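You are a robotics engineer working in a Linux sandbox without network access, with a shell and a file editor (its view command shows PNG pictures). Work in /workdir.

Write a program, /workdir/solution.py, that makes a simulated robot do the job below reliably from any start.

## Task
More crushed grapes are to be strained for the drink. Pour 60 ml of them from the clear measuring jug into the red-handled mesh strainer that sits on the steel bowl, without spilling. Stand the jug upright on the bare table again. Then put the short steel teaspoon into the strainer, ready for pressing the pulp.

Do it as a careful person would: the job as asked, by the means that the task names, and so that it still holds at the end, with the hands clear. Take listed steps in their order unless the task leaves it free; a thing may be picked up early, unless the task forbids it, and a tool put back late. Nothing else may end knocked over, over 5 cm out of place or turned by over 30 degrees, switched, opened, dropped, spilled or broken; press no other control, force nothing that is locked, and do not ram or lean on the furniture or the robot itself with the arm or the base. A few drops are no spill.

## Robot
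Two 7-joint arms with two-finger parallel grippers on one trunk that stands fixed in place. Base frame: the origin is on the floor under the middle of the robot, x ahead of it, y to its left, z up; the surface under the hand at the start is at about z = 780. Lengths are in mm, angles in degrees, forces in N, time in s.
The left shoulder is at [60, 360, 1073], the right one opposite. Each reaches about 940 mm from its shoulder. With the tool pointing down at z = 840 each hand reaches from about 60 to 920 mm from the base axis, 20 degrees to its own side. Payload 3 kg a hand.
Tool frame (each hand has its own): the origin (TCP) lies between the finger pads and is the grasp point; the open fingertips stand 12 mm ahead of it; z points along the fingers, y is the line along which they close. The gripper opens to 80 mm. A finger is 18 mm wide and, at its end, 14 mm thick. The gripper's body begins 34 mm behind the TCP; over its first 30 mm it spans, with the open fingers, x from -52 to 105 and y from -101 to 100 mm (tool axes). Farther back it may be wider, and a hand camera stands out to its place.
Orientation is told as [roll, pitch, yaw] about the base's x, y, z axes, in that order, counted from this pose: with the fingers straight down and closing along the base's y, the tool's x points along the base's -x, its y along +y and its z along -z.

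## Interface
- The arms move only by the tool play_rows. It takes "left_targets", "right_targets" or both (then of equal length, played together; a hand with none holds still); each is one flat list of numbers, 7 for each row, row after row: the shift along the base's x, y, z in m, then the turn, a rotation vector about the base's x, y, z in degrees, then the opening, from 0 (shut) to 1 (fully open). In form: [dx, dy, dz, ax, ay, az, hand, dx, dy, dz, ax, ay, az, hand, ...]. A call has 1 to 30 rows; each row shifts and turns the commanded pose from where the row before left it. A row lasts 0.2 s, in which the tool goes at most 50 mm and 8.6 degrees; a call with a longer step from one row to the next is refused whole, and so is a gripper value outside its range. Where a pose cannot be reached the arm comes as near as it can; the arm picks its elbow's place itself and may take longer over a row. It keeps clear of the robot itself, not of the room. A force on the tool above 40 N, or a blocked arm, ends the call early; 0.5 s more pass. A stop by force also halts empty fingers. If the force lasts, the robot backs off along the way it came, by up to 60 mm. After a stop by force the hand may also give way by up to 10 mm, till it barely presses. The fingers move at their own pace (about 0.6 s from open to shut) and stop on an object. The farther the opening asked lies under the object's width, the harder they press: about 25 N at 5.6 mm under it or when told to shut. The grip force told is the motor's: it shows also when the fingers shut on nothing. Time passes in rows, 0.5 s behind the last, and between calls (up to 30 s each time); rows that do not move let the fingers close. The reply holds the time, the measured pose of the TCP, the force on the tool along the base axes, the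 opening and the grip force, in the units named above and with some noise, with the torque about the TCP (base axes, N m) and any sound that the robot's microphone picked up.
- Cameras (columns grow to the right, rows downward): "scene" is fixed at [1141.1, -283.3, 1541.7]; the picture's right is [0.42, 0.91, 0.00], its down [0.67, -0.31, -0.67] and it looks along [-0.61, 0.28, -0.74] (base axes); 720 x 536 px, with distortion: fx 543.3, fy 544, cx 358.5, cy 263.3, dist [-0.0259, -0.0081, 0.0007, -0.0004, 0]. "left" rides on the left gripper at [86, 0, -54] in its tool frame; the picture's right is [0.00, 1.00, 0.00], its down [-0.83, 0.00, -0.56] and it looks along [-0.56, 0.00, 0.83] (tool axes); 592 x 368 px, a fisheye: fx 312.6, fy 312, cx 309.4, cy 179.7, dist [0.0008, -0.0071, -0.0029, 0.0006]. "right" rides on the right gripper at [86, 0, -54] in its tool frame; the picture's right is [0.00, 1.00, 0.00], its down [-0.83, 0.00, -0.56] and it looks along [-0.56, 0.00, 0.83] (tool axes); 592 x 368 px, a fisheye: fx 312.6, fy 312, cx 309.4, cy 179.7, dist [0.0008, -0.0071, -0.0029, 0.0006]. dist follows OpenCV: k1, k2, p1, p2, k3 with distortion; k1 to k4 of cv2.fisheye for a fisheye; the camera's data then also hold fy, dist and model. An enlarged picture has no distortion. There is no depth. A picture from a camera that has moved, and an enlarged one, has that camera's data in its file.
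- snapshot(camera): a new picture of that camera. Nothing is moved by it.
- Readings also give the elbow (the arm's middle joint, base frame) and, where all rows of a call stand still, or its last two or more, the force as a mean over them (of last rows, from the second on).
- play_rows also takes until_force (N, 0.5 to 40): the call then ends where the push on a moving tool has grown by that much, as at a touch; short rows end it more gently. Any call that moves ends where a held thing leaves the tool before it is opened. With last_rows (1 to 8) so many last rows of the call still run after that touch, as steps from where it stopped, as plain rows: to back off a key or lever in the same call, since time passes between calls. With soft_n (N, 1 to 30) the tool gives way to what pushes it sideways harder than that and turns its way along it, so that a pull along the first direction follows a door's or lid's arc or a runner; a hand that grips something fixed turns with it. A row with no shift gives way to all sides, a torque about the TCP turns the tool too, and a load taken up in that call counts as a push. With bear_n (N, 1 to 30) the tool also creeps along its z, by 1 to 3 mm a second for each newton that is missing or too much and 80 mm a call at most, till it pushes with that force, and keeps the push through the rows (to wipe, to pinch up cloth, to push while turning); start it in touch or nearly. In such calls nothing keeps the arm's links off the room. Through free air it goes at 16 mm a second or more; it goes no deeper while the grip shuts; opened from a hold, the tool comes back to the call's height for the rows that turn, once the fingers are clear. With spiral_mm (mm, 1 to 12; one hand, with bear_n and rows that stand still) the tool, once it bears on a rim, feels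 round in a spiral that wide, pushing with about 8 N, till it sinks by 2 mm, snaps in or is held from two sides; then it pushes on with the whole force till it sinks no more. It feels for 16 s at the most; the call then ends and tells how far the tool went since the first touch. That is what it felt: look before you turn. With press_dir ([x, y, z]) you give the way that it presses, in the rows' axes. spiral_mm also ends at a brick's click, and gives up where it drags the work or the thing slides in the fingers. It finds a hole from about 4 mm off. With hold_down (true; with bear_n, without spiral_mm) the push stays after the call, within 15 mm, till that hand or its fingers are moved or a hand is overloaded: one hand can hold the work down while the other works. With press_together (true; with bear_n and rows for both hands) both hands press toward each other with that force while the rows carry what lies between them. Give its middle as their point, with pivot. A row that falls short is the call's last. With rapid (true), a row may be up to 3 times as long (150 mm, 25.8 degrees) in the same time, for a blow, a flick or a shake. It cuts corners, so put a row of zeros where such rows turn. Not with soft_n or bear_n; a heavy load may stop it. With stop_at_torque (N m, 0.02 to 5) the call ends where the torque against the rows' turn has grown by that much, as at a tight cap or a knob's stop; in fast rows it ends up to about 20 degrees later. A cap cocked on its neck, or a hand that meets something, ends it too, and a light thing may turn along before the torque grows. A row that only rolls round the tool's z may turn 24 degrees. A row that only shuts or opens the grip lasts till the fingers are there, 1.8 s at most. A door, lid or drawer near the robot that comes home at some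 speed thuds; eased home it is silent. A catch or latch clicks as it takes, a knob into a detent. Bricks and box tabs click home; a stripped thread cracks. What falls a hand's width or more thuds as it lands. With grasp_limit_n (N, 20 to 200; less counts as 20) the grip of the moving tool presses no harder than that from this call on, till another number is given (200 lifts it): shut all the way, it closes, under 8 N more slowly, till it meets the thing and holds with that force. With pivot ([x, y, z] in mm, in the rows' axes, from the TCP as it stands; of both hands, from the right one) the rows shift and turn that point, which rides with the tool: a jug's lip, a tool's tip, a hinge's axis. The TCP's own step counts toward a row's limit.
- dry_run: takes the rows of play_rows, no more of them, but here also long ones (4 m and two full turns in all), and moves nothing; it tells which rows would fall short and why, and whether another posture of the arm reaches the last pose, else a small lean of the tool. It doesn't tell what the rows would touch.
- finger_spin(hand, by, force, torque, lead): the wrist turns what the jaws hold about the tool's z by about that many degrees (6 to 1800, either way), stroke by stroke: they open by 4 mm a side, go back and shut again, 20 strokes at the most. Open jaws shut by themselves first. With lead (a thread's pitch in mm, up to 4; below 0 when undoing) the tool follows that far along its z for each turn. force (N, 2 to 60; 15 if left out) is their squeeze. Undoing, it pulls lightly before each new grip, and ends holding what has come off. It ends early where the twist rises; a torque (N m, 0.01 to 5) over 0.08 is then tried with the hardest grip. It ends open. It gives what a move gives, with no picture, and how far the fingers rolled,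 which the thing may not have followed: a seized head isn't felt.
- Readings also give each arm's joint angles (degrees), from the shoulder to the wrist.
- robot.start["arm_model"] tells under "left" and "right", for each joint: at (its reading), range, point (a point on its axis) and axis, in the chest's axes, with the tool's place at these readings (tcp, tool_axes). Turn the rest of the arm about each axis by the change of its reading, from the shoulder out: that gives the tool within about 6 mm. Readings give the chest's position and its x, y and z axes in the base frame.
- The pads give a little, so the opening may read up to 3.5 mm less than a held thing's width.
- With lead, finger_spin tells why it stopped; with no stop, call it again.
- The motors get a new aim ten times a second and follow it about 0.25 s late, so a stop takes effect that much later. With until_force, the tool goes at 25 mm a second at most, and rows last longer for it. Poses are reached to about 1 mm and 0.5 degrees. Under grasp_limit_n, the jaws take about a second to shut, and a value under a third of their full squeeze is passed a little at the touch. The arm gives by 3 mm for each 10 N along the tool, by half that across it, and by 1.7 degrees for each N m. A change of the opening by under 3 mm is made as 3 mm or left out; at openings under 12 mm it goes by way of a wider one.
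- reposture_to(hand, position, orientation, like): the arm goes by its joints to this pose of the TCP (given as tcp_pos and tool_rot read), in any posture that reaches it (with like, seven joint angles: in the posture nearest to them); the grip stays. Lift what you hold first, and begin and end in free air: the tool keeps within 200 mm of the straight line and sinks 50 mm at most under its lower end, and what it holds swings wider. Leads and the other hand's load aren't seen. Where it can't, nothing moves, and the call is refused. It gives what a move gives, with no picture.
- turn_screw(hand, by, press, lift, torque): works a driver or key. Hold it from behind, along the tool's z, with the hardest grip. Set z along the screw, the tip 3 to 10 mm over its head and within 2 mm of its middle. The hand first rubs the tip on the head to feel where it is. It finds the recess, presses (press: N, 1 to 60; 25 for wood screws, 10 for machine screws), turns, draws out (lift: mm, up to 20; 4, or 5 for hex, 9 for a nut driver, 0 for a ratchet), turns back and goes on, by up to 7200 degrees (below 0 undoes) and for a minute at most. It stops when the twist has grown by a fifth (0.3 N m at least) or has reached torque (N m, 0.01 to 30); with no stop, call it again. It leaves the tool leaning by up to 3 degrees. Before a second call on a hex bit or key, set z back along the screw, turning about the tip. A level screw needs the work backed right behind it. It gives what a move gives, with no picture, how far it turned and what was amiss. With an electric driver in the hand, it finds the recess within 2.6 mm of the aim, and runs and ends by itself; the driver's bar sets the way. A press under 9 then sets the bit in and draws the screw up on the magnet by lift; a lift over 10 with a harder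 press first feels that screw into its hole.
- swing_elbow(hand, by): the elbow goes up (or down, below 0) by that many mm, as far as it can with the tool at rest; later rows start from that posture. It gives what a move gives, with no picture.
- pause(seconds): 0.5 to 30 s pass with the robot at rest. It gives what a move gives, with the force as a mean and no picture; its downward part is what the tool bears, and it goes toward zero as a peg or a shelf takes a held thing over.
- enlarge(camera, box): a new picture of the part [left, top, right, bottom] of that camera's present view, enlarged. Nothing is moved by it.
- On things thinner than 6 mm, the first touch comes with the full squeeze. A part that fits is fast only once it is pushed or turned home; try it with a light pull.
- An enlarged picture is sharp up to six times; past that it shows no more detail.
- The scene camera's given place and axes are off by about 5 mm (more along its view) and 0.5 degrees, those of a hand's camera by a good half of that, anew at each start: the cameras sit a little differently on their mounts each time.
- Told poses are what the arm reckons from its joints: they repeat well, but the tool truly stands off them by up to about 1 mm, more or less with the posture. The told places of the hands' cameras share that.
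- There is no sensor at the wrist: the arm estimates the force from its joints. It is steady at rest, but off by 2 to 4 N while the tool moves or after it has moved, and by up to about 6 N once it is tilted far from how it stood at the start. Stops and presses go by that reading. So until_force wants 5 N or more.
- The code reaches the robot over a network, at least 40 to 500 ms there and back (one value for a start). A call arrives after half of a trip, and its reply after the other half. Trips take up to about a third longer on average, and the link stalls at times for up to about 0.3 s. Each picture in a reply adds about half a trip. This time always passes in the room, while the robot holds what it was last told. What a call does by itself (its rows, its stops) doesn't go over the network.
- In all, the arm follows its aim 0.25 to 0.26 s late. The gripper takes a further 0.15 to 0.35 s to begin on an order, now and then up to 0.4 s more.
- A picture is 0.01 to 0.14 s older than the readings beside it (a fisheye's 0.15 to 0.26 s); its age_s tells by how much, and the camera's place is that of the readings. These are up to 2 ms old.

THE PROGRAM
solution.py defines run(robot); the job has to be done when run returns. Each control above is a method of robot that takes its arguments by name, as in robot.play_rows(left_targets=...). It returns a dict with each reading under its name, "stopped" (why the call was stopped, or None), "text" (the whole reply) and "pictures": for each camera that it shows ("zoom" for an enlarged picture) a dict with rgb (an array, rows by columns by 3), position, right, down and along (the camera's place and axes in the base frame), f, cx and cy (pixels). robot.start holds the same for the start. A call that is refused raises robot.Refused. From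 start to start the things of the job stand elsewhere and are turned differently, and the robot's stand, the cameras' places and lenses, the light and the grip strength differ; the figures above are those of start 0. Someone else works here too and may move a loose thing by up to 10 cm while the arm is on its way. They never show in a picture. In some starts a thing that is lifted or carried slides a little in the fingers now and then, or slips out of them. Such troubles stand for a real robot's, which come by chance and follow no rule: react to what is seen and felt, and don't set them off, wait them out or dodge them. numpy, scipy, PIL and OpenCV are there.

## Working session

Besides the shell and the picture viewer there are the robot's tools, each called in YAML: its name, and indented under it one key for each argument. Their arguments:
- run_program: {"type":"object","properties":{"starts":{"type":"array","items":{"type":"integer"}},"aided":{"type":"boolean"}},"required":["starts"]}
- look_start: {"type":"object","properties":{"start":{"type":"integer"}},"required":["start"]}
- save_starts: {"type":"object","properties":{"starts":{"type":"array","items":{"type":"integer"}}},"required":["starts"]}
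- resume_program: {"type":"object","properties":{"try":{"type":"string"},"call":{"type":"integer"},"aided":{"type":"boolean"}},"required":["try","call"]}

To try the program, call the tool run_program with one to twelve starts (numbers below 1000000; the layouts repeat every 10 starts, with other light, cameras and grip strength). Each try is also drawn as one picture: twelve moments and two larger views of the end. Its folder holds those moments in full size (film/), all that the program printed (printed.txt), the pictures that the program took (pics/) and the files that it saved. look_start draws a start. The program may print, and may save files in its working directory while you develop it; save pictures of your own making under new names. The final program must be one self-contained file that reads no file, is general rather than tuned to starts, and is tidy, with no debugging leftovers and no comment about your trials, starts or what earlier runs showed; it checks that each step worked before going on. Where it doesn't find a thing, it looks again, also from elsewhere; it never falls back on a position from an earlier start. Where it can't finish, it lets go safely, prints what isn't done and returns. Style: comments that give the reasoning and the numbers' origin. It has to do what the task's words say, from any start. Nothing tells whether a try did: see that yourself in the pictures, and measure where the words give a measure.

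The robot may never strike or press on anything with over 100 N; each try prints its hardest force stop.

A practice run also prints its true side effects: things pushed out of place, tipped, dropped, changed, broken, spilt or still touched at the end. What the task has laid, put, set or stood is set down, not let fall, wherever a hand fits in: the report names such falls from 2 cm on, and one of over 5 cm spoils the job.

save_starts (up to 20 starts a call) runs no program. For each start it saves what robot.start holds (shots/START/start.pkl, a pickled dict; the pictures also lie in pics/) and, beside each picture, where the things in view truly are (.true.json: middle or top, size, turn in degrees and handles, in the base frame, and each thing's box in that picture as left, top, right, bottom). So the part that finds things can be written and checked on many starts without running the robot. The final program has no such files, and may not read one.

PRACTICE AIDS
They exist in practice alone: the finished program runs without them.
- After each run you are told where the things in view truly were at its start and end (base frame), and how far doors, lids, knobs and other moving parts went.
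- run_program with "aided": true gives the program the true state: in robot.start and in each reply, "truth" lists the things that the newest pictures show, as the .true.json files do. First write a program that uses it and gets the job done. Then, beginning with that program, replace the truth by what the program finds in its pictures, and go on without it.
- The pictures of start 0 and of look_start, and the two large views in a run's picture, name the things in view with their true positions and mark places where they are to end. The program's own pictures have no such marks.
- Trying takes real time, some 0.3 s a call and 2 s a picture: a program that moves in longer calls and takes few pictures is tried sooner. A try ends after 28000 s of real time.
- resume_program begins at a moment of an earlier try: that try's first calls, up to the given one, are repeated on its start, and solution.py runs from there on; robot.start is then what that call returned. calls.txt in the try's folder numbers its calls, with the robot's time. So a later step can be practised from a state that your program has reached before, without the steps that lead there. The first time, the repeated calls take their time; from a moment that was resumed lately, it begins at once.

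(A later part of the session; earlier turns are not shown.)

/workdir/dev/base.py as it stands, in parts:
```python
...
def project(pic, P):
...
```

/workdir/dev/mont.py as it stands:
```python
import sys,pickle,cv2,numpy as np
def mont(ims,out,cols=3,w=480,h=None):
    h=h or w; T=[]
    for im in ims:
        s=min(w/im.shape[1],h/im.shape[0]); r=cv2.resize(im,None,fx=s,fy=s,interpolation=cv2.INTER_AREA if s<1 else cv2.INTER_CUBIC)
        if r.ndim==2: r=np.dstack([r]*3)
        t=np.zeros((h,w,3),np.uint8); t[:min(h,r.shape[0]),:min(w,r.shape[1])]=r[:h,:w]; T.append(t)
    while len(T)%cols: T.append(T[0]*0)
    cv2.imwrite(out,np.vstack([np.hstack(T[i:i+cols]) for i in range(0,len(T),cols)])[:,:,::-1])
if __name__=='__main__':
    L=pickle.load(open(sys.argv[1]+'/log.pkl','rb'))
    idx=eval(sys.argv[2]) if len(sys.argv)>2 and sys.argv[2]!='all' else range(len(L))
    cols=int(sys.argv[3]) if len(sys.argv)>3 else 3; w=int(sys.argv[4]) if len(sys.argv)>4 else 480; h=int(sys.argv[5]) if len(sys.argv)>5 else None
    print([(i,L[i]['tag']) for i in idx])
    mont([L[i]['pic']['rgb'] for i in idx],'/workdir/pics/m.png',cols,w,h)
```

```bash
cd /workdir && cat > dev/s3.py <<'EOF'
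import sys; sys.path.insert(0,'/workdir/dev')
from base import *
from mont import mont
import itertools
class View:
    def __init__(s,pic):
        s.pic=pic; s.pos=np.asarray(pic['position'],float); s.L=np.log(pic['rgb'].astype(np.float32).mean(2)+25); s.c={}
    def blur(s,sig):
        k=round(sig,1)
        if k not in s.c: s.c[k]=cv2.GaussianBlur(s.L,(0,0),k)
        return s.c[k]
    def sample(s,im,P):
        uv=project(s.pic,P).astype(np.float32); sh=uv.shape[:-1]; uv=uv.reshape(-1,sh[-1],2)
        return cv2.remap(im,uv[...,0],uv[...,1],cv2.INTER_LINEAR,borderMode=cv2.BORDER_REPLICATE).reshape(sh)
    def step(s,P,N,w):
        im=s.blur(max(.6,w*s.pic['f']/np.linalg.norm(P.reshape(-1,3).mean(0)-s.pos)))
        return s.sample(im,P+w*N)-s.sample(im,P-w*N)
def ring(v,C,r,n=180):
    a=np.arange(n)*2*np.pi/n; E=np.stack([np.cos(a),np.sin(a),0*a],1); P=C+r*E
    N=np.cross(P-v.pos,np.cross(Z,E)); N/=np.linalg.norm(N,axis=-1,keepdims=True)
    return P,N,E
def rim_score(v,C,w):
    P,N,E=ring(v,C,58.5); inner=np.maximum(2,3*(N*E).sum(-1)+3.8*N[...,2])[...,None]
    return np.tanh(abs(v.step(P+2*N,N,w))/.2).mean(-1)+np.tanh(np.where(N[...,2]<.2,1,0)*v.step(P-inner*N,N,w)/.3).mean(-1)
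def climb(f,x,step,n):
    D=np.array(list(itertools.product(range(-2,3),repeat=len(x))),float)
    for k in range(n):
        X=x+D*step; sc=f(X); x=X[sc.argmax()]; step=step*.6
    return x,sc.max()
def fit_rim(v,S):
    for w,st in ((1.2,2.),(.5,.6)):
        S,sc=climb(lambda X:rim_score(v,X[:,None],w),S,np.ones(3)*st,4)
    return S,sc
def pool_score(v,S,r,z,w):
    P,N,E=ring(v,S+z[:,None,None]*Z,r[:,None,None])
    t=(S[2]-P[...,2:])/(v.pos[2]-P[...,2:]); vis=np.linalg.norm((P+t*(v.pos-P)-S)[...,:2],axis=-1)<52
    return (np.tanh(v.step(P,N,w)/.2)*vis).sum(-1)/np.maximum(vis.sum(-1),30)
if __name__=='__main__':
    L=pickle.load(open('runs/010_start4/log.pkl','rb')); S0=np.array([800.5,51,848.5]); S=S0
    for i in list(range(2,68,2))+[72,74,3,35,61]:
        v=View(L[i]['pic']); S1,sc=fit_rim(v,S0+([5,-3,0] if i%2 else 0))
        if i==2 or i>70 or i%2: S=S1
        r,z=np.meshgrid(np.arange(30,53,.5),np.arange(-34,-6,.5)); r=r.ravel(); z=z.ravel()
        k=pool_score(v,S,r,z,.7).argmax()
        x,ps=climb(lambda X:pool_score(v,S,X[:,0],X[:,1],.6),np.array([r[k],z[k]]),np.ones(2)*.25,3)
        print(i,L[i]['tag'],L[i]['read']['time'],S1.round(1),'%.2f'%sc,x.round(2),'%.2f'%ps)
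EOF
python3 dev/s3.py
```

```text
2 90 69.3 [802.1  51.  844. ] 1.01 [ 36. -25.] 0.43
4 91.0 70.8 [801.7  50.7 843.6] 1.02 [ 38.27 -22.36] 0.64
6 91.0 72.1 [801.7  50.6 843.6] 1.05 [ 39.66 -20.25] 0.74
8 91.0 74.0 [801.7  50.6 843.6] 1.04 [ 41.26 -18.76] 0.74
10 91.0 76.6 [801.7  50.6 843.6] 1.05 [ 42.7  -17.35] 0.73
12 92.0 78.1 [801.7  50.6 843.6] 1.05 [ 43.85 -17.  ] 0.73
14 92.0 79.6 [801.4  50.4 843.8] 1.06 [ 44.75 -16.  ] 0.72
16 92.0 81.5 [801.7  50.7 843.5] 1.06 [ 44.75 -15.1 ] 0.74
18 92.0 84.0 [801.7  50.5 843.6] 1.06 [ 45.65 -14.9 ] 0.74
20 93.0 85.6 [801.7  50.6 843.6] 1.06 [ 46.  -14.5] 0.74
22 93.0 86.9 [803.9  54.1 840.5] 1.01 [ 46.25 -14.06] 0.74
24 93.0 88.9 [801.9  50.5 843.5] 1.06 [ 46.66 -13.5 ] 0.74
26 93.0 91.4 [801.   50.1 844. ] 1.07 [ 47.1  -12.91] 0.75
28 94.0 92.9 [801.7  50.4 843.6] 1.07 [ 47.31 -12.66] 0.73
30 94.0 94.2 [801.3  50.3 843.7] 1.06 [ 47.5  -12.35] 0.76
32 94.0 96.1 [801.3  50.3 843.7] 1.08 [ 47.75 -12.09] 0.76
34 94.0 98.8 [801.3  50.3 843.7] 1.08 [ 48.4 -11.9] 0.76
36 95.0 100.4 [801.7  50.5 843.3] 1.07 [ 48.5  -11.75] 0.76
38 95.0 101.7 [801.5  50.4 843.5] 1.08 [ 48.65 -11.59] 0.76
40 95.0 103.6 [801.5  50.5 843.4] 1.07 [ 48.75 -11.25] 0.76
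42 95.0 106.2 [801.9  50.6 843.1] 1.07 [ 48.91 -10.97] 0.76
44 96.0 107.8 [804.4  54.5 840.1] 1.04 [ 49.11 -10.76] 0.74
46 96.0 109.1 [801.5  50.5 843.5] 1.07 [ 49.25 -10.75] 0.75
48 96.0 111.0 [801.4  50.4 843.6] 1.09 [ 49.6  -10.75] 0.75
50 96.0 113.5 [801.2  50.3 843.6] 1.09 [ 49.75 -10.5 ] 0.74
52 97.0 115.1 [801.5  50.6 843.3] 1.08 [ 49.89 -10.3 ] 0.74
54 97.0 116.5 [801.2  50.3 843.6] 1.08 [ 49.91 -10.16] 0.76
56 97.0 118.4 [801.2  50.3 843.6] 1.09 [50.19 -9.94] 0.76
58 97.0 120.9 [801.2  50.3 843.6] 1.09 [50.61 -9.86] 0.75
60 back 124.6 [803.6  53.7 840.8] 0.99 [ 52.72 -11.06] 0.71
62 wait 155.7 [801.   50.4 843.4] 1.01 [50.51 -9.1 ] 0.60
64 wait 186.9 [801.   50.5 843.2] 1.01 [50.54 -9.1 ] 0.60
66 wait 218.0 [801.1  50.5 843.2] 1.01 [50.78 -9.28] 0.60
72 str 250.3 [799.7  49.6 844.4] 0.99 [52.4  -7.65] 0.69
74 str 254.2 [804.1  49.7 842.8] 1.07 [53.   -8.44] 0.72
3 t 69.3 [809.6  44.5 850.3] 0.65 [ 48.68 -16.53] 0.39
35 t 98.8 [807.9  50.  851.2] 0.81 [ 47.25 -13.5 ] 0.40
61 t 124.6 [807.1  50.  847.6] 0.97 [ 49.   -10.29] 0.48
```

```bash
cd /workdir; ls; ls dev runs; cat dev/base.py
```

```text
dev
pics
runs
shots
solution.py
start0
dev:
base.py
d1.py
e1.py
e2.py
e3.py
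e4.py
e5.py
e6.py
e7.py
k1.py
mont.py
rect.py
s1.py
s2.py
s3.py
v1.py

runs:
002_start4
003_start14
004_start4
005_start4
006_start4
007_start4
008_start4
009_start4
010_start4
import numpy as np, cv2, pickle, time
from scipy.spatial.transform import Rotation as Rot
DOWN = np.diag([-1.0, 1.0, -1.0])
def unit(v):
    v=np.asarray(v,float); return v/np.linalg.norm(v)
def rpy_to_R(rpy): return Rot.from_euler('xyz', rpy, degrees=True).as_matrix() @ DOWN
def R_to_rpy(R): return Rot.from_matrix(R @ DOWN.T).as_euler('xyz', degrees=True)
def rot(axis, deg): return Rot.from_rotvec(unit(axis)*np.radians(deg)).as_matrix()
def project(pic, P):
    P=np.asarray(P,float)
    d=P-np.asarray(pic['position'])
    x=d@np.asarray(pic['right']); y=d@np.asarray(pic['down']); z=d@np.asarray(pic['along'])
    k=pic.get('dist'); m=pic.get('model')
    if m=='fisheye':
        r=np.hypot(x,y)+1e-9; t=np.arctan2(r,z); t2=t*t
        s=t*(1+t2*(k[0]+t2*(k[1]+t2*(k[2]+t2*k[3]))))/r
        u,v=x*s,y*s
    else:
        z=np.maximum(z,1e-3); u,v=x/z,y/z
        if k is not None and len(k)>=5:
            r2=np.minimum(u*u+v*v,2.0); g=1+r2*(k[0]+r2*(k[1]+r2*k[4]))
            u,v=u*g+2*k[2]*u*v+k[3]*(r2+2*u*u), v*g+k[2]*(r2+2*v*v)+2*k[3]*u*v
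    return np.stack([pic['cx']+pic['f']*u, pic['cy']+pic.get('fy',pic['f'])*v],-1)
class Bot:
    def __init__(s, robot):
        s.r=robot; s.last=robot.start; s.pose={}; s.open={}; s.log=[]
        for h in ('left','right'):
            s.sync(h); s.open[h]=1.0 if s.last[h+'_gripper_force']<5 else 0.0
    def sync(s,h):
        s.pose[h]=(np.array(s.last[h+'_tcp_pos']), rpy_to_R(s.last[h+'_tool_rot']))
    def meas(s,h): return (np.array(s.last[h+'_tcp_pos']), rpy_to_R(s.last[h+'_tool_rot']))
    def play(s,h,poses,**kw):
        rows=[]; p,R=s.pose[h]
        for p1,R1 in poses:
            rows.append(list((p1-p)/1000)+list(np.degrees(Rot.from_matrix(R1@R.T).as_rotvec()))+[s.open[h]]); p,R=p1,R1
        for i in range(0,len(rows),30):
            s.last=s.r.play_rows(**{h+'_targets':[float(x) for r in rows[i:i+30] for x in r]},**kw)
            if s.last['stopped']:
                print('STOPPED',s.last['stopped']); s.sync(h); return False
        s.pose[h]=(p,R); return True
    def move(s,h,p=None,R=None,mm=40,deg=7,**kw):
        p0,R0=s.pose[h]
        p=p0 if p is None else np.asarray(p,float); R=R0 if R is None else R
        rv=Rot.from_matrix(R@R0.T).as_rotvec()
        n=max(1,int(np.ceil(max(np.linalg.norm(p-p0)/mm,np.degrees(np.linalg.norm(rv))/deg))))
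        ok=s.play(h,[(p0+(p-p0)*t,Rot.from_rotvec(rv*t).as_matrix()@R0) for t in np.arange(1,n+1)/n],**kw)
        pm,Rm=s.meas(h)
        e=np.linalg.norm(pm-p); a=np.degrees(Rot.from_matrix(Rm@R.T).magnitude())
        if e>3 or a>1.5: print('off by',h,round(e,1),round(a,1),s.last[h+'_joint angles'])
        return ok
    def grip(s,h,o,n=4,**kw):
        s.open[h]=o; return s.play(h,[s.pose[h]]*n,**kw)
    def keep(s,tag,r,key):
        s.log.append(dict(tag=tag,pic=r['pictures'][key],truth=r.get('truth'),read={k:v for k,v in s.last.items() if k not in('pictures','truth','arm_model')}))
        return r['pictures'][key]
    def snap(s,cam,tag=''):
        r=s.r.snapshot(camera=cam); s.rep=r; return s.keep(tag,r,cam)
    def zoom(s,cam,box,tag=''):
        r=s.r.enlarge(camera=cam,box=[int(round(b)) for b in box]); s.rep=r; return s.keep(tag,r,'zoom')
    def zoom_at(s,cam,pic,P,rad,tag=''):
        uv=project(pic,P); h=rad/np.linalg.norm(np.asarray(P)-pic['position'])*pic['f']
        H,W=pic['rgb'].shape[:2]
        return s.zoom(cam,[max(0,uv[0]-h),max(0,uv[1]-h),min(W,uv[0]+h),min(H,uv[1]+h)],tag)
    def save(s): pickle.dump(s.log,open('log.pkl','wb'))
CAM=np.array([86.,0,-54]); 
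def view_pose(target,dist,az,el,flip=False):
    """camera looks at target along azimuth az, el degrees below horizontal"""
    a,e=np.radians(az),np.radians(el)
    along=np.array([np.cos(a)*np.cos(e),np.sin(a)*np.cos(e),-np.sin(e)])
    y=np.array([-np.sin(a),np.cos(a),0])*(-1 if flip else 1)
    down=np.cross(along,y)
    Rc=np.array([y,down,along]).T
    Tc=np.array([[0,1,0],[-.8265,0,-.5629],[-.5629,0,.8265]]).T
    R=Rc@Tc.T; R=Rot.from_matrix(R).as_matrix()
    return np.asarray(target)-along*dist-R@CAM, R
def things(r):
    t=r.get('truth')
    if isinstance(t,dict): t=t.get('things',t)
    return {x['name']:x for x in t}
Z=np.array([0,0,1.])
def Rz(d): return rot(Z,d)
def jug_frame(t):
    R=Rz(t['yaw']); return np.array([t['centre'][0],t['centre'][1],780.])-15*R[:,0],R
def grasp_in_jug(lean,r,z):
    a=np.radians(lean); tz=np.array([-np.sin(a),0,-np.cos(a)]); tx=np.array([np.cos(a),0,-np.sin(a)])
    return np.array([r,0,z],float),np.array([tx,np.cross(tz,tx),tz]).T
def comp(A,B): return A[0]+A[1]@B[0],A[1]@B[1]
def inv(A): return -A[1].T@A[0],A[1].T
LIP=np.array([-71,0,143.])
def pour_pose(lip,az,tilt):
    R=Rz(az+180)@rot([0,-1,0],tilt); return np.asarray(lip)-R@LIP,R
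def show(b,h,name='measuring jug',tag=''):
    t=things(b.rep).get(name,{}); r=b.last
    print(tag,'t',r['time'],'F',r[h+'_ft_force'],'T',r[h+'_ft_torque'],'w',r[h+'_gripper_width'],r[h+'_gripper_force'],'|',t.get('centre'),t.get('yaw'),t.get('tilt'),t.get('handles'),[l for l in r['text'].split('\n') if 'sound' in l or 'heard' in l])
def rim_grasp(ang,z,flip=1):
    a=np.radians(3.6); R=Rz(ang); tz=np.array([-np.sin(a),0,-np.cos(a)]); tx=np.array([0,-1.*flip,0])
    return comp((np.zeros(3),R),(np.array([58.6-(145-z)*np.tan(a),0,z]),np.array([tx,np.cross(tz,tx),tz]).T))
class Kin:
    def __init__(s,start,h):
        m=start['arm_model'][h]; C=np.array(start['chest axes']).T; o=np.array(start['chest position'])
        s.q0=np.radians(m['at']); s.lo,s.hi=np.radians(m['range']).T
        s.pt=np.array(m['point'])@C.T+o; s.ax=np.array([unit(a) for a in m['axis']])@C.T
        s.p0=C@m['tcp']+o; s.R0=Rot.from_matrix(C@np.array(m['tool_axes']).T).as_matrix()
    def fk(s,q):
        Rs=Rot.from_rotvec(s.ax*(q-s.q0)[:,None]).as_matrix()
        R=np.eye(3); t=np.zeros(3); A=[];P=[]
        for i in range(7):
            A.append(R@s.ax[i]); P.append(R@s.pt[i]+t)
            R=R@Rs[i]; t=P[-1]-R@s.pt[i]
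        p=R@s.p0+t; A=np.array(A);P=np.array(P)
        return p,R@s.R0,np.vstack([np.cross(A,p-P).T/400,A.T]),P
    def step(s,q,pose,n=6):
        for k in range(n):
            p,R,J,_=s.fk(q)
            e=np.r_[(pose[0]-p)/400,Rot.from_matrix(pose[1]@R.T).as_rotvec()]
            Ji=J.T@np.linalg.inv(J@J.T+1e-3*np.eye(6))
            u=(2*q-s.lo-s.hi)/(s.hi-s.lo)
            pull=-0.3*u**5-0.03*u*np.array([0,0,1,0,0,0,0])
            q=np.clip(q+np.clip(Ji@e+(k<n-2)*(pull-Ji@(J@pull)),-.3,.3),s.lo,s.hi)
        p,R,J,_=s.fk(q)
        e=np.r_[(pose[0]-p)/400,Rot.from_matrix(pose[1]@R.T).as_rotvec()]
        return q,np.linalg.norm(e),np.linalg.svd(J,compute_uv=False)[-1]
def rim_grasp2(ang,z,flip,lean):
    p,R=rim_grasp(ang,z,flip)
    n=Rz(ang)@np.array([np.cos(np.radians(3.6)),0,-np.sin(np.radians(3.6))])
    return p,rot(n,-lean*np.sign(ang))@R
def rel(b,h):
    t=things(b.rep).get('measuring jug')
    if not t: return None
    p,R=b.meas(h)
    return np.round((np.array(t['centre'])-p)@R).tolist(),np.round((np.array(t['handles'][0])-p)@R).tolist()
def show(b,h,name='measuring jug',tag=''):
    t=things(b.rep).get(name,{}); r=b.last
    print(tag,'t',r['time'],'F',r[h+'_ft_force'],'w',r[h+'_gripper_width'],'|',t.get('centre'),t.get('tilt'),rel(b,h),[l for l in r['text'].split('\n') if 'sound' in l or 'heard' in l])
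```

```bash
cd /workdir; cat dev/e5.py; echo ------; cat dev/e7.py; echo ------; cat dev/s3.py; echo -----; cat dev/mont.py; echo ----; cat dev/rect.py
```

```text
def run(robot):
    b=Bot(robot); H='left'; O='right'
    T=things(robot.start)
    JF=jug_frame(T['measuring jug']); S=np.array(T['mesh strainer']['centre'])+[59,-20,20]
    G=rim_grasp2(-33.75,130,1,30)
    p,R=comp(JF,G); print(R_to_rpy(R))
    SC=S+[730-802,670-51,0]
    b.open[H]=0.35
    b.move(H,p+[0,0,120],R); b.move(H,p,R,mm=15)
    b.snap(H,'pre'); show(b,H)
    b.grip(H,0,6)
    b.snap(H,'shut'); show(b,H)
    if not b.move(H,p+[0,0,110],R,mm=10): return
    b.snap(H,'lift'); show(b,H)
    az=80; d=Rz(az)[:,0]
    lip=S-d*10
    def pose(t):
        J=pour_pose([lip[0],lip[1],0],az,t)
        low=comp(J,(np.array([-51,0,0]),np.eye(3)))[0][2]
        z=max(S[2]+35, S[2]+25-low-max(0,t-40)*1.2)
        return comp(pour_pose([lip[0],lip[1],z],az,t),G)
    b.move(H,*pose(20),mm=15,deg=3)
    b.play(H,[pose(t) for t in np.arange(22,65,2)])
    b.move(O,*view_pose(S+[0,0,50]-d*50,380,35,20))
    pic=b.snap(O,'w'); sc=b.snap('scene','w')
    for t in range(66,80,1):
        b.play(H,[pose(t-.5),pose(t)]+[pose(t)]*3)
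        b.zoom_at(O,pic,S+[0,0,30]-d*50,120,str(t)); show(b,H,tag=t); b.snap(H,str(t))
    for k in range(4):
        b.play(H,[pose(t)]*8); b.zoom_at(O,pic,S+[0,0,30]-d*50,120,'hold'); b.snap(H,str(t))
    b.zoom_at('scene',sc,S+[0,0,30]-d*50,150,'t')
    print(b.last[H+'_joint angles'])
    b.play(H,[pose(t) for t in np.arange(77,19,-3)])
    b.move(O,[450,-300,1100],DOWN)
    q,Q=comp((np.array([SC[0]+20,SC[1],799.]),Rz(-80)),G)
    b.move(H,q+[0,0,90],Q,mm=20); b.move(H,q+[0,0,10],Q,mm=20); b.move(H,q+[0,0,-5],Q,mm=2,until_force=6)
    b.grip(H,0.35,10); b.move(H,q+[0,0,70]); b.move(H,[SC[0]-90,SC[1],1020],DOWN); pic=b.snap(H,'w'); b.zoom_at(H,pic,[SC[0]-80,SC[1],800],60,'weight')
    b.save()
------
def run(robot):
    b=Bot(robot); H='left'; O='right'
    S=np.array([802,51,850.]); P=np.array([462,-296,786.])
    G=rim_grasp2(-33.75,130,1,30)
    SC=S+[730-802,670-51,0]
    az=80; d=Rz(az)[:,0]
    lip=S-d*5
    def pose(t):
        J=pour_pose([lip[0],lip[1],0],az,t)
        low=comp(J,(np.array([-51,0,0]),np.eye(3)))[0][2]
        z=max(S[2]+40, S[2]+25-low-max(0,t-40)*1.2)
        return comp(pour_pose([lip[0],lip[1],z],az,t),G)
    b.move(O,*view_pose(S+[0,0,-10],330,35,32))
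    pic=b.snap(O,'w'); sc=b.snap('scene','w')
    def look(tag):
        b.zoom_at(O,pic,S+[0,0,-5],80,tag); b.zoom_at('scene',sc,S+[0,0,-5],75,'t')
    b.play(H,[pose(t) for t in np.arange(80,90.1,1)]); look('90')
    for t in np.arange(91,97.1,1):
        b.play(H,[pose(t-.5),pose(t)]); look(str(t))
        for k in range(3):
            b.play(H,[pose(t)]*(1+3*k)); look(str(t))
    b.play(H,[pose(t) for t in np.arange(t-3,59,-3)]); look('back')
    for k in range(3):
        b.last=robot.pause(seconds=30); look('wait')
    b.play(H,[pose(t) for t in np.arange(57,29,-3)])
    b.move(O,[450,-300,1100],DOWN)
    q,Q=comp((np.array([SC[0]+20,SC[1],799.]),Rz(-80)),G)
    b.move(H,q+[0,0,90],Q,mm=20); b.snap(H,'w'); show(b,H); b.move(H,q+[0,0,30],Q,mm=20); b.move(H,q+[0,0,-5],Q,mm=2,until_force=6)
    b.grip(H,0.35,10); b.move(H,q+[0,0,70]); b.move(H,[SC[0]-90,SC[1],1020],DOWN); pic=b.snap(H,'w'); b.zoom_at(H,pic,[SC[0]-80,SC[1],800],60,'weight')
    b.move(H,[500,400,1150],DOWN)
    for a,e in [(-20,65),(-70,40)]:
        b.move(H,*view_pose(S,280,a,e)); b.grip(H,1,2); pic=b.snap(H,'w'); b.zoom_at(H,pic,S,85,'str')
    b.move(H,[500,400,1150],DOWN)
    for a,e in [(0,88),(86,88),(86,45),(86,20)]:
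        b.move(O,*view_pose(P,230,a,e)); b.grip(O,1,2); pic=b.snap(O,'w'); b.zoom_at(O,pic,P,82,'spoon')
    b.save()
------
import sys; sys.path.insert(0,'/workdir/dev')
from base import *
from mont import mont
import itertools
class View:
    def __init__(s,pic):
        s.pic=pic; s.pos=np.asarray(pic['position'],float); s.L=np.log(pic['rgb'].astype(np.float32).mean(2)+25); s.c={}
    def blur(s,sig):
        k=round(sig,1)
        if k not in s.c: s.c[k]=cv2.GaussianBlur(s.L,(0,0),k)
        return s.c[k]
    def sample(s,im,P):
        uv=project(s.pic,P).astype(np.float32); sh=uv.shape[:-1]; uv=uv.reshape(-1,sh[-1],2)
        return cv2.remap(im,uv[...,0],uv[...,1],cv2.INTER_LINEAR,borderMode=cv2.BORDER_REPLICATE).reshape(sh)
    def step(s,P,N,w):
        im=s.blur(max(.6,w*s.pic['f']/np.linalg.norm(P.reshape(-1,3).mean(0)-s.pos)))
        return s.sample(im,P+w*N)-s.sample(im,P-w*N)
def ring(v,C,r,n=180):
    a=np.arange(n)*2*np.pi/n; E=np.stack([np.cos(a),np.sin(a),0*a],1); P=C+r*E
    N=np.cross(P-v.pos,np.cross(Z,E)); N/=np.linalg.norm(N,axis=-1,keepdims=True)
    return P,N,E
def rim_score(v,C,w):
    P,N,E=ring(v,C,58.5); inner=np.maximum(2,3*(N*E).sum(-1)+3.8*N[...,2])[...,None]
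    return np.tanh(abs(v.step(P+2*N,N,w))/.2).mean(-1)+np.tanh(np.where(N[...,2]<.2,1,0)*v.step(P-inner*N,N,w)/.3).mean(-1)
def climb(f,x,step,n):
    D=np.array(list(itertools.product(range(-2,3),repeat=len(x))),float)
    for k in range(n):
        X=x+D*step; sc=f(X); x=X[sc.argmax()]; step=step*.6
    return x,sc.max()
def fit_rim(v,S):
    for w,st in ((1.2,2.),(.5,.6)):
        S,sc=climb(lambda X:rim_score(v,X[:,None],w),S,np.ones(3)*st,4)
    return S,sc
def pool_score(v,S,r,z,w):
    P,N,E=ring(v,S+z[:,None,None]*Z,r[:,None,None])
    t=(S[2]-P[...,2:])/(v.pos[2]-P[...,2:]); vis=np.linalg.norm((P+t*(v.pos-P)-S)[...,:2],axis=-1)<52
    return (np.tanh(v.step(P,N,w)/.2)*vis).sum(-1)/np.maximum(vis.sum(-1),30)
if __name__=='__main__':
    L=pickle.load(open('runs/010_start4/log.pkl','rb')); S0=np.array([800.5,51,848.5]); S=S0
    for i in list(range(2,68,2))+[72,74,3,35,61]:
        v=View(L[i]['pic']); S1,sc=fit_rim(v,S0+([5,-3,0] if i%2 else 0))
        if i==2 or i>70 or i%2: S=S1
        r,z=np.meshgrid(np.arange(30,53,.5),np.arange(-34,-6,.5)); r=r.ravel(); z=z.ravel()
        k=pool_score(v,S,r,z,.7).argmax()
        x,ps=climb(lambda X:pool_score(v,S,X[:,0],X[:,1],.6),np.array([r[k],z[k]]),np.ones(2)*.25,3)
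        print(i,L[i]['tag'],L[i]['read']['time'],S1.round(1),'%.2f'%sc,x.round(2),'%.2f'%ps)
-----
import sys,pickle,cv2,numpy as np
def mont(ims,out,cols=3,w=480,h=None):
    h=h or w; T=[]
    for im in ims:
        s=min(w/im.shape[1],h/im.shape[0]); r=cv2.resize(im,None,fx=s,fy=s,interpolation=cv2.INTER_AREA if s<1 else cv2.INTER_CUBIC)
        if r.ndim==2: r=np.dstack([r]*3)
        t=np.zeros((h,w,3),np.uint8); t[:min(h,r.shape[0]),:min(w,r.shape[1])]=r[:h,:w]; T.append(t)
    while len(T)%cols: T.append(T[0]*0)
    cv2.imwrite(out,np.vstack([np.hstack(T[i:i+cols]) for i in range(0,len(T),cols)])[:,:,::-1])
if __name__=='__main__':
    L=pickle.load(open(sys.argv[1]+'/log.pkl','rb'))
    idx=eval(sys.argv[2]) if len(sys.argv)>2 and sys.argv[2]!='all' else range(len(L))
    cols=int(sys.argv[3]) if len(sys.argv)>3 else 3; w=int(sys.argv[4]) if len(sys.argv)>4 else 480; h=int(sys.argv[5]) if len(sys.argv)>5 else None
    print([(i,L[i]['tag']) for i in idx])
    mont([L[i]['pic']['rgb'] for i in idx],'/workdir/pics/m.png',cols,w,h)
----
import sys; sys.path.insert(0,'/workdir/dev')
from base import *
from mont import mont
def rect(pic,O,U,V,ur,vr,s=4,grid=10):
    u=np.arange(ur[0],ur[1],1/s); v=np.arange(vr[1],vr[0],-1/s)
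    P=np.asarray(O)+u[None,:,None]*np.asarray(U)+v[:,None,None]*np.asarray(V)
    uv=project(pic,P).astype(np.float32)
    im=cv2.remap(pic['rgb'],uv[...,0],uv[...,1],cv2.INTER_CUBIC)
    if grid:
        for a in np.arange(np.ceil(ur[0]/grid)*grid,ur[1],grid):
            for c in np.arange(np.ceil(vr[0]/grid)*grid,vr[1],grid):
                cv2.circle(im,(int((a-ur[0])*s),int((vr[1]-c)*s)),1,(0,255,0) if a%50 and c%50 else (255,255,0),-1)
            if a%20==0: cv2.putText(im,'%d'%a,(int((a-ur[0])*s)-8,12),0,.4,(0,255,255))
        for c in np.arange(np.ceil(vr[0]/20)*20,vr[1],20): cv2.putText(im,'%d'%c,(0,int((vr[1]-c)*s)+4),0,.4,(0,255,255))
    return im
if __name__=='__main__':
    L=pickle.load(open('runs/003_start14/log.pkl','rb'))
    L2=pickle.load(open('runs/002_start4/log.pkl','rb'))
    y=np.radians(-101.3); h=np.array([np.cos(y),np.sin(y),0]); t=np.array([-h[1],h[0],0]); Z=np.array([0,0,1.])
    O=np.array([466,187,780.])-14.5*h
    a=rect(L[1]['pic'],O,h,Z,(-85,115),(-10,160))
    b=rect(L2[4]['pic'],O,h,Z,(-85,115),(-10,160))
    c=rect(L[9]['pic'],O+144*Z,h,t,(-85,115),(-85,85))
    d=rect(L[17]['pic'],O+97*h,t,Z,(-100,100),(-10,160))
    mont([a,b,c,d],'pics/m.png',2,800,680)
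```

View /workdir/start0/pics/000_scene.png

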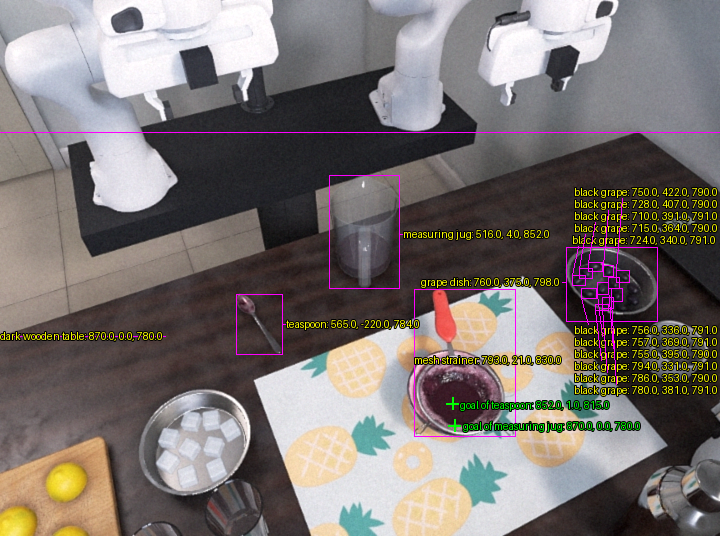

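```bash
cd /workdir; cat dev/d1.py; cat dev/k1.py; ls shots/0 shots/0/pics; cat shots/0/pics/*scene*.true.json | head -c 5000
```

```text
import sys,json; sys.path.insert(0,'/workdir/dev')
from base import *
from mont import mont
def truth(i):
    T={}
    for k in (i%10,i%10+10):
      for c in ['scene','left','right']:
        for t in json.load(open(f'/workdir/shots/{k}/pics/000_{c}.true.json'))['things']: T[t['name']]=t
    return T
X=np.arange(230,1000,2.); Y=np.arange(-700,800,2.)
def field(pic,z):
    x=np.arange(230-.5,1000-.5,1.); y=np.arange(-700-.5,800-.5,1.)
    P=np.stack(np.broadcast_arrays(x[None,:],y[:,None],z),-1)
    uv=project(pic,P).astype(np.float32)
    g=np.log(cv2.GaussianBlur(pic['rgb'].astype(np.float32).mean(2),(0,0),0.7)+25)
    gx=cv2.Sobel(g,cv2.CV_32F,1,0)/8; gy=cv2.Sobel(g,cv2.CV_32F,0,1)/8
    m=np.hypot(gx,gy); eps=2*np.median(m); w=m*m/(m*m+eps*eps)
    R=lambda a:cv2.remap(a,uv[...,0],uv[...,1],cv2.INTER_LINEAR)
    gx,gy,w=R(gx),R(gy),R(w)
    dx=np.gradient(uv,axis=1); dy=np.gradient(uv,axis=0)
    G=(gx*dx[...,0]+gy*dx[...,1])+1j*(gx*dy[...,0]+gy*dy[...,1])
    F=w*G*G/(abs(G)**2+1e-14)
    F=cv2.resize(np.dstack([F.real,F.imag]).astype(np.float32),(len(X),len(Y)),interpolation=cv2.INTER_AREA)
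    return F
def match(F,pts,nrm,part):
    pad=45; Fp=np.pad(F,((pad,pad),(pad,pad),(0,0))); a,b=Fp[...,0].copy(),Fp[...,1].copy(); H,W=F.shape[:2]
    out=np.zeros((part.max()+1,H,W),np.float32)
    for p,n,k in zip(pts,nrm,part):
        i,j=int(round(p.imag/2))+pad,int(round(p.real/2))+pad; n2=np.complex64(n*n/np.sum(part==k))
        out[k]+=a[i:i+H,j:j+W]*n2.real+b[i:i+H,j:j+W]*n2.imag
    out.sort(0)
    return out[:len(out)//2+1].mean(0)
SP=np.array([(-72,0),(-69,4),(-60,8.7),(-50,11.8),(-42,12.5),(-30,10),(-20,3.8),(-12,2.2),(0,2.3),(20,3.2),(40,4.6),(60,5.8),(68,4.7),(73,0)])
if __name__=='__main__':
  for i in range(20):
    d=pickle.load(open(f'shots/{i}/start.pkl','rb')); T=truth(i); J=jug_frame(T['measuring jug'])[0]
    e=np.exp(2j*np.pi*np.arange(96)/96); tot=0; per=[]; t0=time.time()
    near=np.hypot(X[None]-J[0],Y[:,None]-J[1])<14
    for c in ['scene','left','right']:
        s=match(field(d['pictures'][c],924),59.5*e,e,np.arange(96)//12)
        s=cv2.dilate(s,np.ones((7,7) if c=='scene' else (5,5))); per.append('%.2f/%.2f'%(s[near].max(),s[~near].max())); tot=tot+np.maximum(s,0)
    print(i,'jug',per,'%.2f/%.2f'%(tot[near].max(),tot[~near].max()),end=' ')
    s=np.linspace(-71,71,40); w=np.interp(s,*SP.T); p=s+1j*w; n=1j*np.gradient(p); n/=abs(n); k=np.digitize(s,[-42,-15,30])
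    p=np.r_[p,p.conj()]; n=np.r_[n,n.conj()]; k=np.r_[k,k+4]
    Fs=[field(d['pictures'][c],786) for c in ['scene','left','right']]
    J=T['teaspoon']['centre']; near=np.hypot(X[None]-J[0],Y[:,None]-J[1])<30
    A=[]
    for a in range(0,360,4):
        r=np.exp(1j*np.radians(a)); A.append(sum(np.maximum(0,cv2.dilate(match(F,p*r,n*r,k),np.ones((5,5)))) for F in Fs))
    A=np.array(A); tot=A.max(0); m=np.unravel_index(A.argmax(),A.shape)
    print('spoon %.2f/%.2f'%(tot[near].max(),tot[~near].max()),m[0]*4,T['teaspoon']['yaw']%360,'%.1fs'%(time.time()-t0))
import sys; sys.path.insert(0,'dev')
from base import *
st=pickle.load(open('shots/4/start.pkl','rb'))
K=Kin(st,'left')
ang,lean,t0=map(float,sys.argv[1:4])
print(rim_grasp2(ang,131,1,lean))
for S in ([752,51,850],[852,1,850]):
  S=np.array(S,float); print(S)
  for side in (1,-1):
    for flip in (1,-1):
      G=rim_grasp2(ang*side,131,flip,lean); out=[]
      for az in range(60,256,15):
        d=Rz(az)[:,0]; lip=S-d*8
        def pose(t):
            J=pour_pose([lip[0],lip[1],0],az,t)
            low=comp(J,(np.array([-51,0,0]),np.eye(3)))[0][2]
            z=max(S[2]+35, S[2]+20-low-max(0,t-40)*1.2)
            return comp(pour_pose([lip[0],lip[1],z],az,t),G)
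        best=(-99,0,0)
        for q7 in (-150,-45,60):
          for q5 in (-60,60):
            q=K.q0.copy(); q[6]=np.radians(q7); q[4]=np.radians(q5); q,e,sv=K.step(q,pose(t0),40); m=99; s=9; j=0;q4=999
            for t in np.arange(t0,91,5):
                q,e,sv=K.step(q,pose(t)); mm=np.degrees(np.minimum(q-K.lo,K.hi-q)); s=min(s,sv);q4=min(q4,np.degrees(q[3]))
                if e>.005: m=-1;break
                if mm.min()<m: m=mm.min(); j=mm.argmin()+1
            if m>best[0]: best=(m,j,s)
        if best[0]>0: out.append('%d:%d(j%d,%.2f)'%(az,*best))
      print(' ',side,flip,' '.join(out))
shots/0:
pics
start.pkl

shots/0/pics:
000_left.json
000_left.png
000_left.true.json
000_right.json
000_right.png
000_right.true.json
000_scene.json
000_scene.png
000_scene.true.json
{"time_s": 0.0, "things": [{"name": "measuring jug", "centre": [516.0, 4.0, 852.0], "size": [173.0, 120.0, 145.0], "yaw": -24.0, "tilt": 0, "foot_top_z": [780.0, 925.0], "handles": [[590.0, -29.0, 860.0]], "box": [329, 175, 399, 288]}, {"name": "mesh strainer", "centre": [793.0, 21.0, 830.0], "size": [134.0, 258.0, 40.0], "yaw": -112.0, "tilt": 0, "foot_top_z": [809.0, 851.0], "handles": [[724.0, 49.0, 845.0]], "box": [414, 289, 515, 436]}, {"name": "dark wooden table", "top": [870.0, 0.0, 780.0], "size": [1560.0, 900.0], "yaw": -90.0, "box": [-11, 132, 727, 539]}, {"name": "teaspoon", "centre": [565.0, -220.0, 784.0], "size": [146.0, 25.0, 14.0], "yaw": 12.0, "tilt": 2, "foot_top_z": [774.0, 794.0], "box": [236, 294, 282, 354]}, {"name": "black grape", "centre": [724.0, 340.0, 791.0], "size": [26.0, 18.0, 17.0], "yaw": -83.0, "tilt": 0, "foot_top_z": [782.0, 799.0], "box": [572, 275, 585, 285]}, {"name": "black grape", "centre": [715.0, 364.0, 790.0], "size": [23.0, 17.0, 16.0], "yaw": -174.0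, "tilt": 0, "foot_top_z": [782.0, 798.0], "box": [579, 268, 592, 278]}, {"name": "black grape", "centre": [710.0, 391.0, 791.0], "size": [24.0, 19.0, 18.0], "yaw": 67.0, "tilt": 0, "foot_top_z": [782.0, 800.0], "box": [588, 262, 602, 271]}, {"name": "black grape", "centre": [756.0, 336.0, 791.0], "size": [25.0, 18.0, 17.0], "yaw": 39.0, "tilt": 0, "foot_top_z": [782.0, 799.0], "box": [581, 288, 596, 298]}, {"name": "black grape", "centre": [728.0, 407.0, 790.0], "size": [23.0, 16.0, 15.0], "yaw": 144.0, "tilt": 0, "foot_top_z": [782.0, 797.0], "box": [603, 265, 613, 276]}, {"name": "black grape", "centre": [757.0, 369.0, 791.0], "size": [27.0, 18.0, 17.0], "yaw": 119.0, "tilt": 0, "foot_top_z": [782.0, 799.0], "box": [597, 282, 608, 294]}, {"name": "grape dish", "centre": [760.0, 375.0, 798.0], "size": [156.0, 154.0, 36.0], "yaw": -90.0, "tilt": 0, "foot_top_z": [780.0, 816.0], "box": [566, 247, 657, 321]}, {"name": "black grape", "centre": [755.0, 395.0, 790.0], "size": [25.0, 16.0, 16.0], "yaw": -19.0, "tilt": 0, "foot_top_z": [782.0, 798.0], "box": [608, 277, 619, 288]}, {"name": "black grape", "centre": [794.0, 331.0, 791.0], "size": [24.0, 18.0, 17.0], "yaw": -145.0, "tilt": 0, "foot_top_z": [782.0, 799.0], "box": [595, 304, 608, 310]}, {"name": "black grape", "centre": [786.0, 353.0, 790.0], "size": [24.0, 17.0, 17.0], "yaw": -62.0, "tilt": 0, "foot_top_z": [782.0, 799.0], "box": [602, 297, 613, 308]}, {"name": "black grape", "centre": [750.0, 422.0, 790.0], "size": [26.0, 16.0, 15.0], "yaw": 12.0, "tilt": 0, "foot_top_z": [782.0, 797.0], "box": [616, 270, 629, 282]}, {"name": "black grape", "centre": [780.0, 381.0, 791.0], "size": [23.0, 18.0, 17.0], "yaw": -44.0, "tilt": 0, "foot_top_z": [782.0, 799.0], "box": [611, 288, 622, 301]}]}
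```

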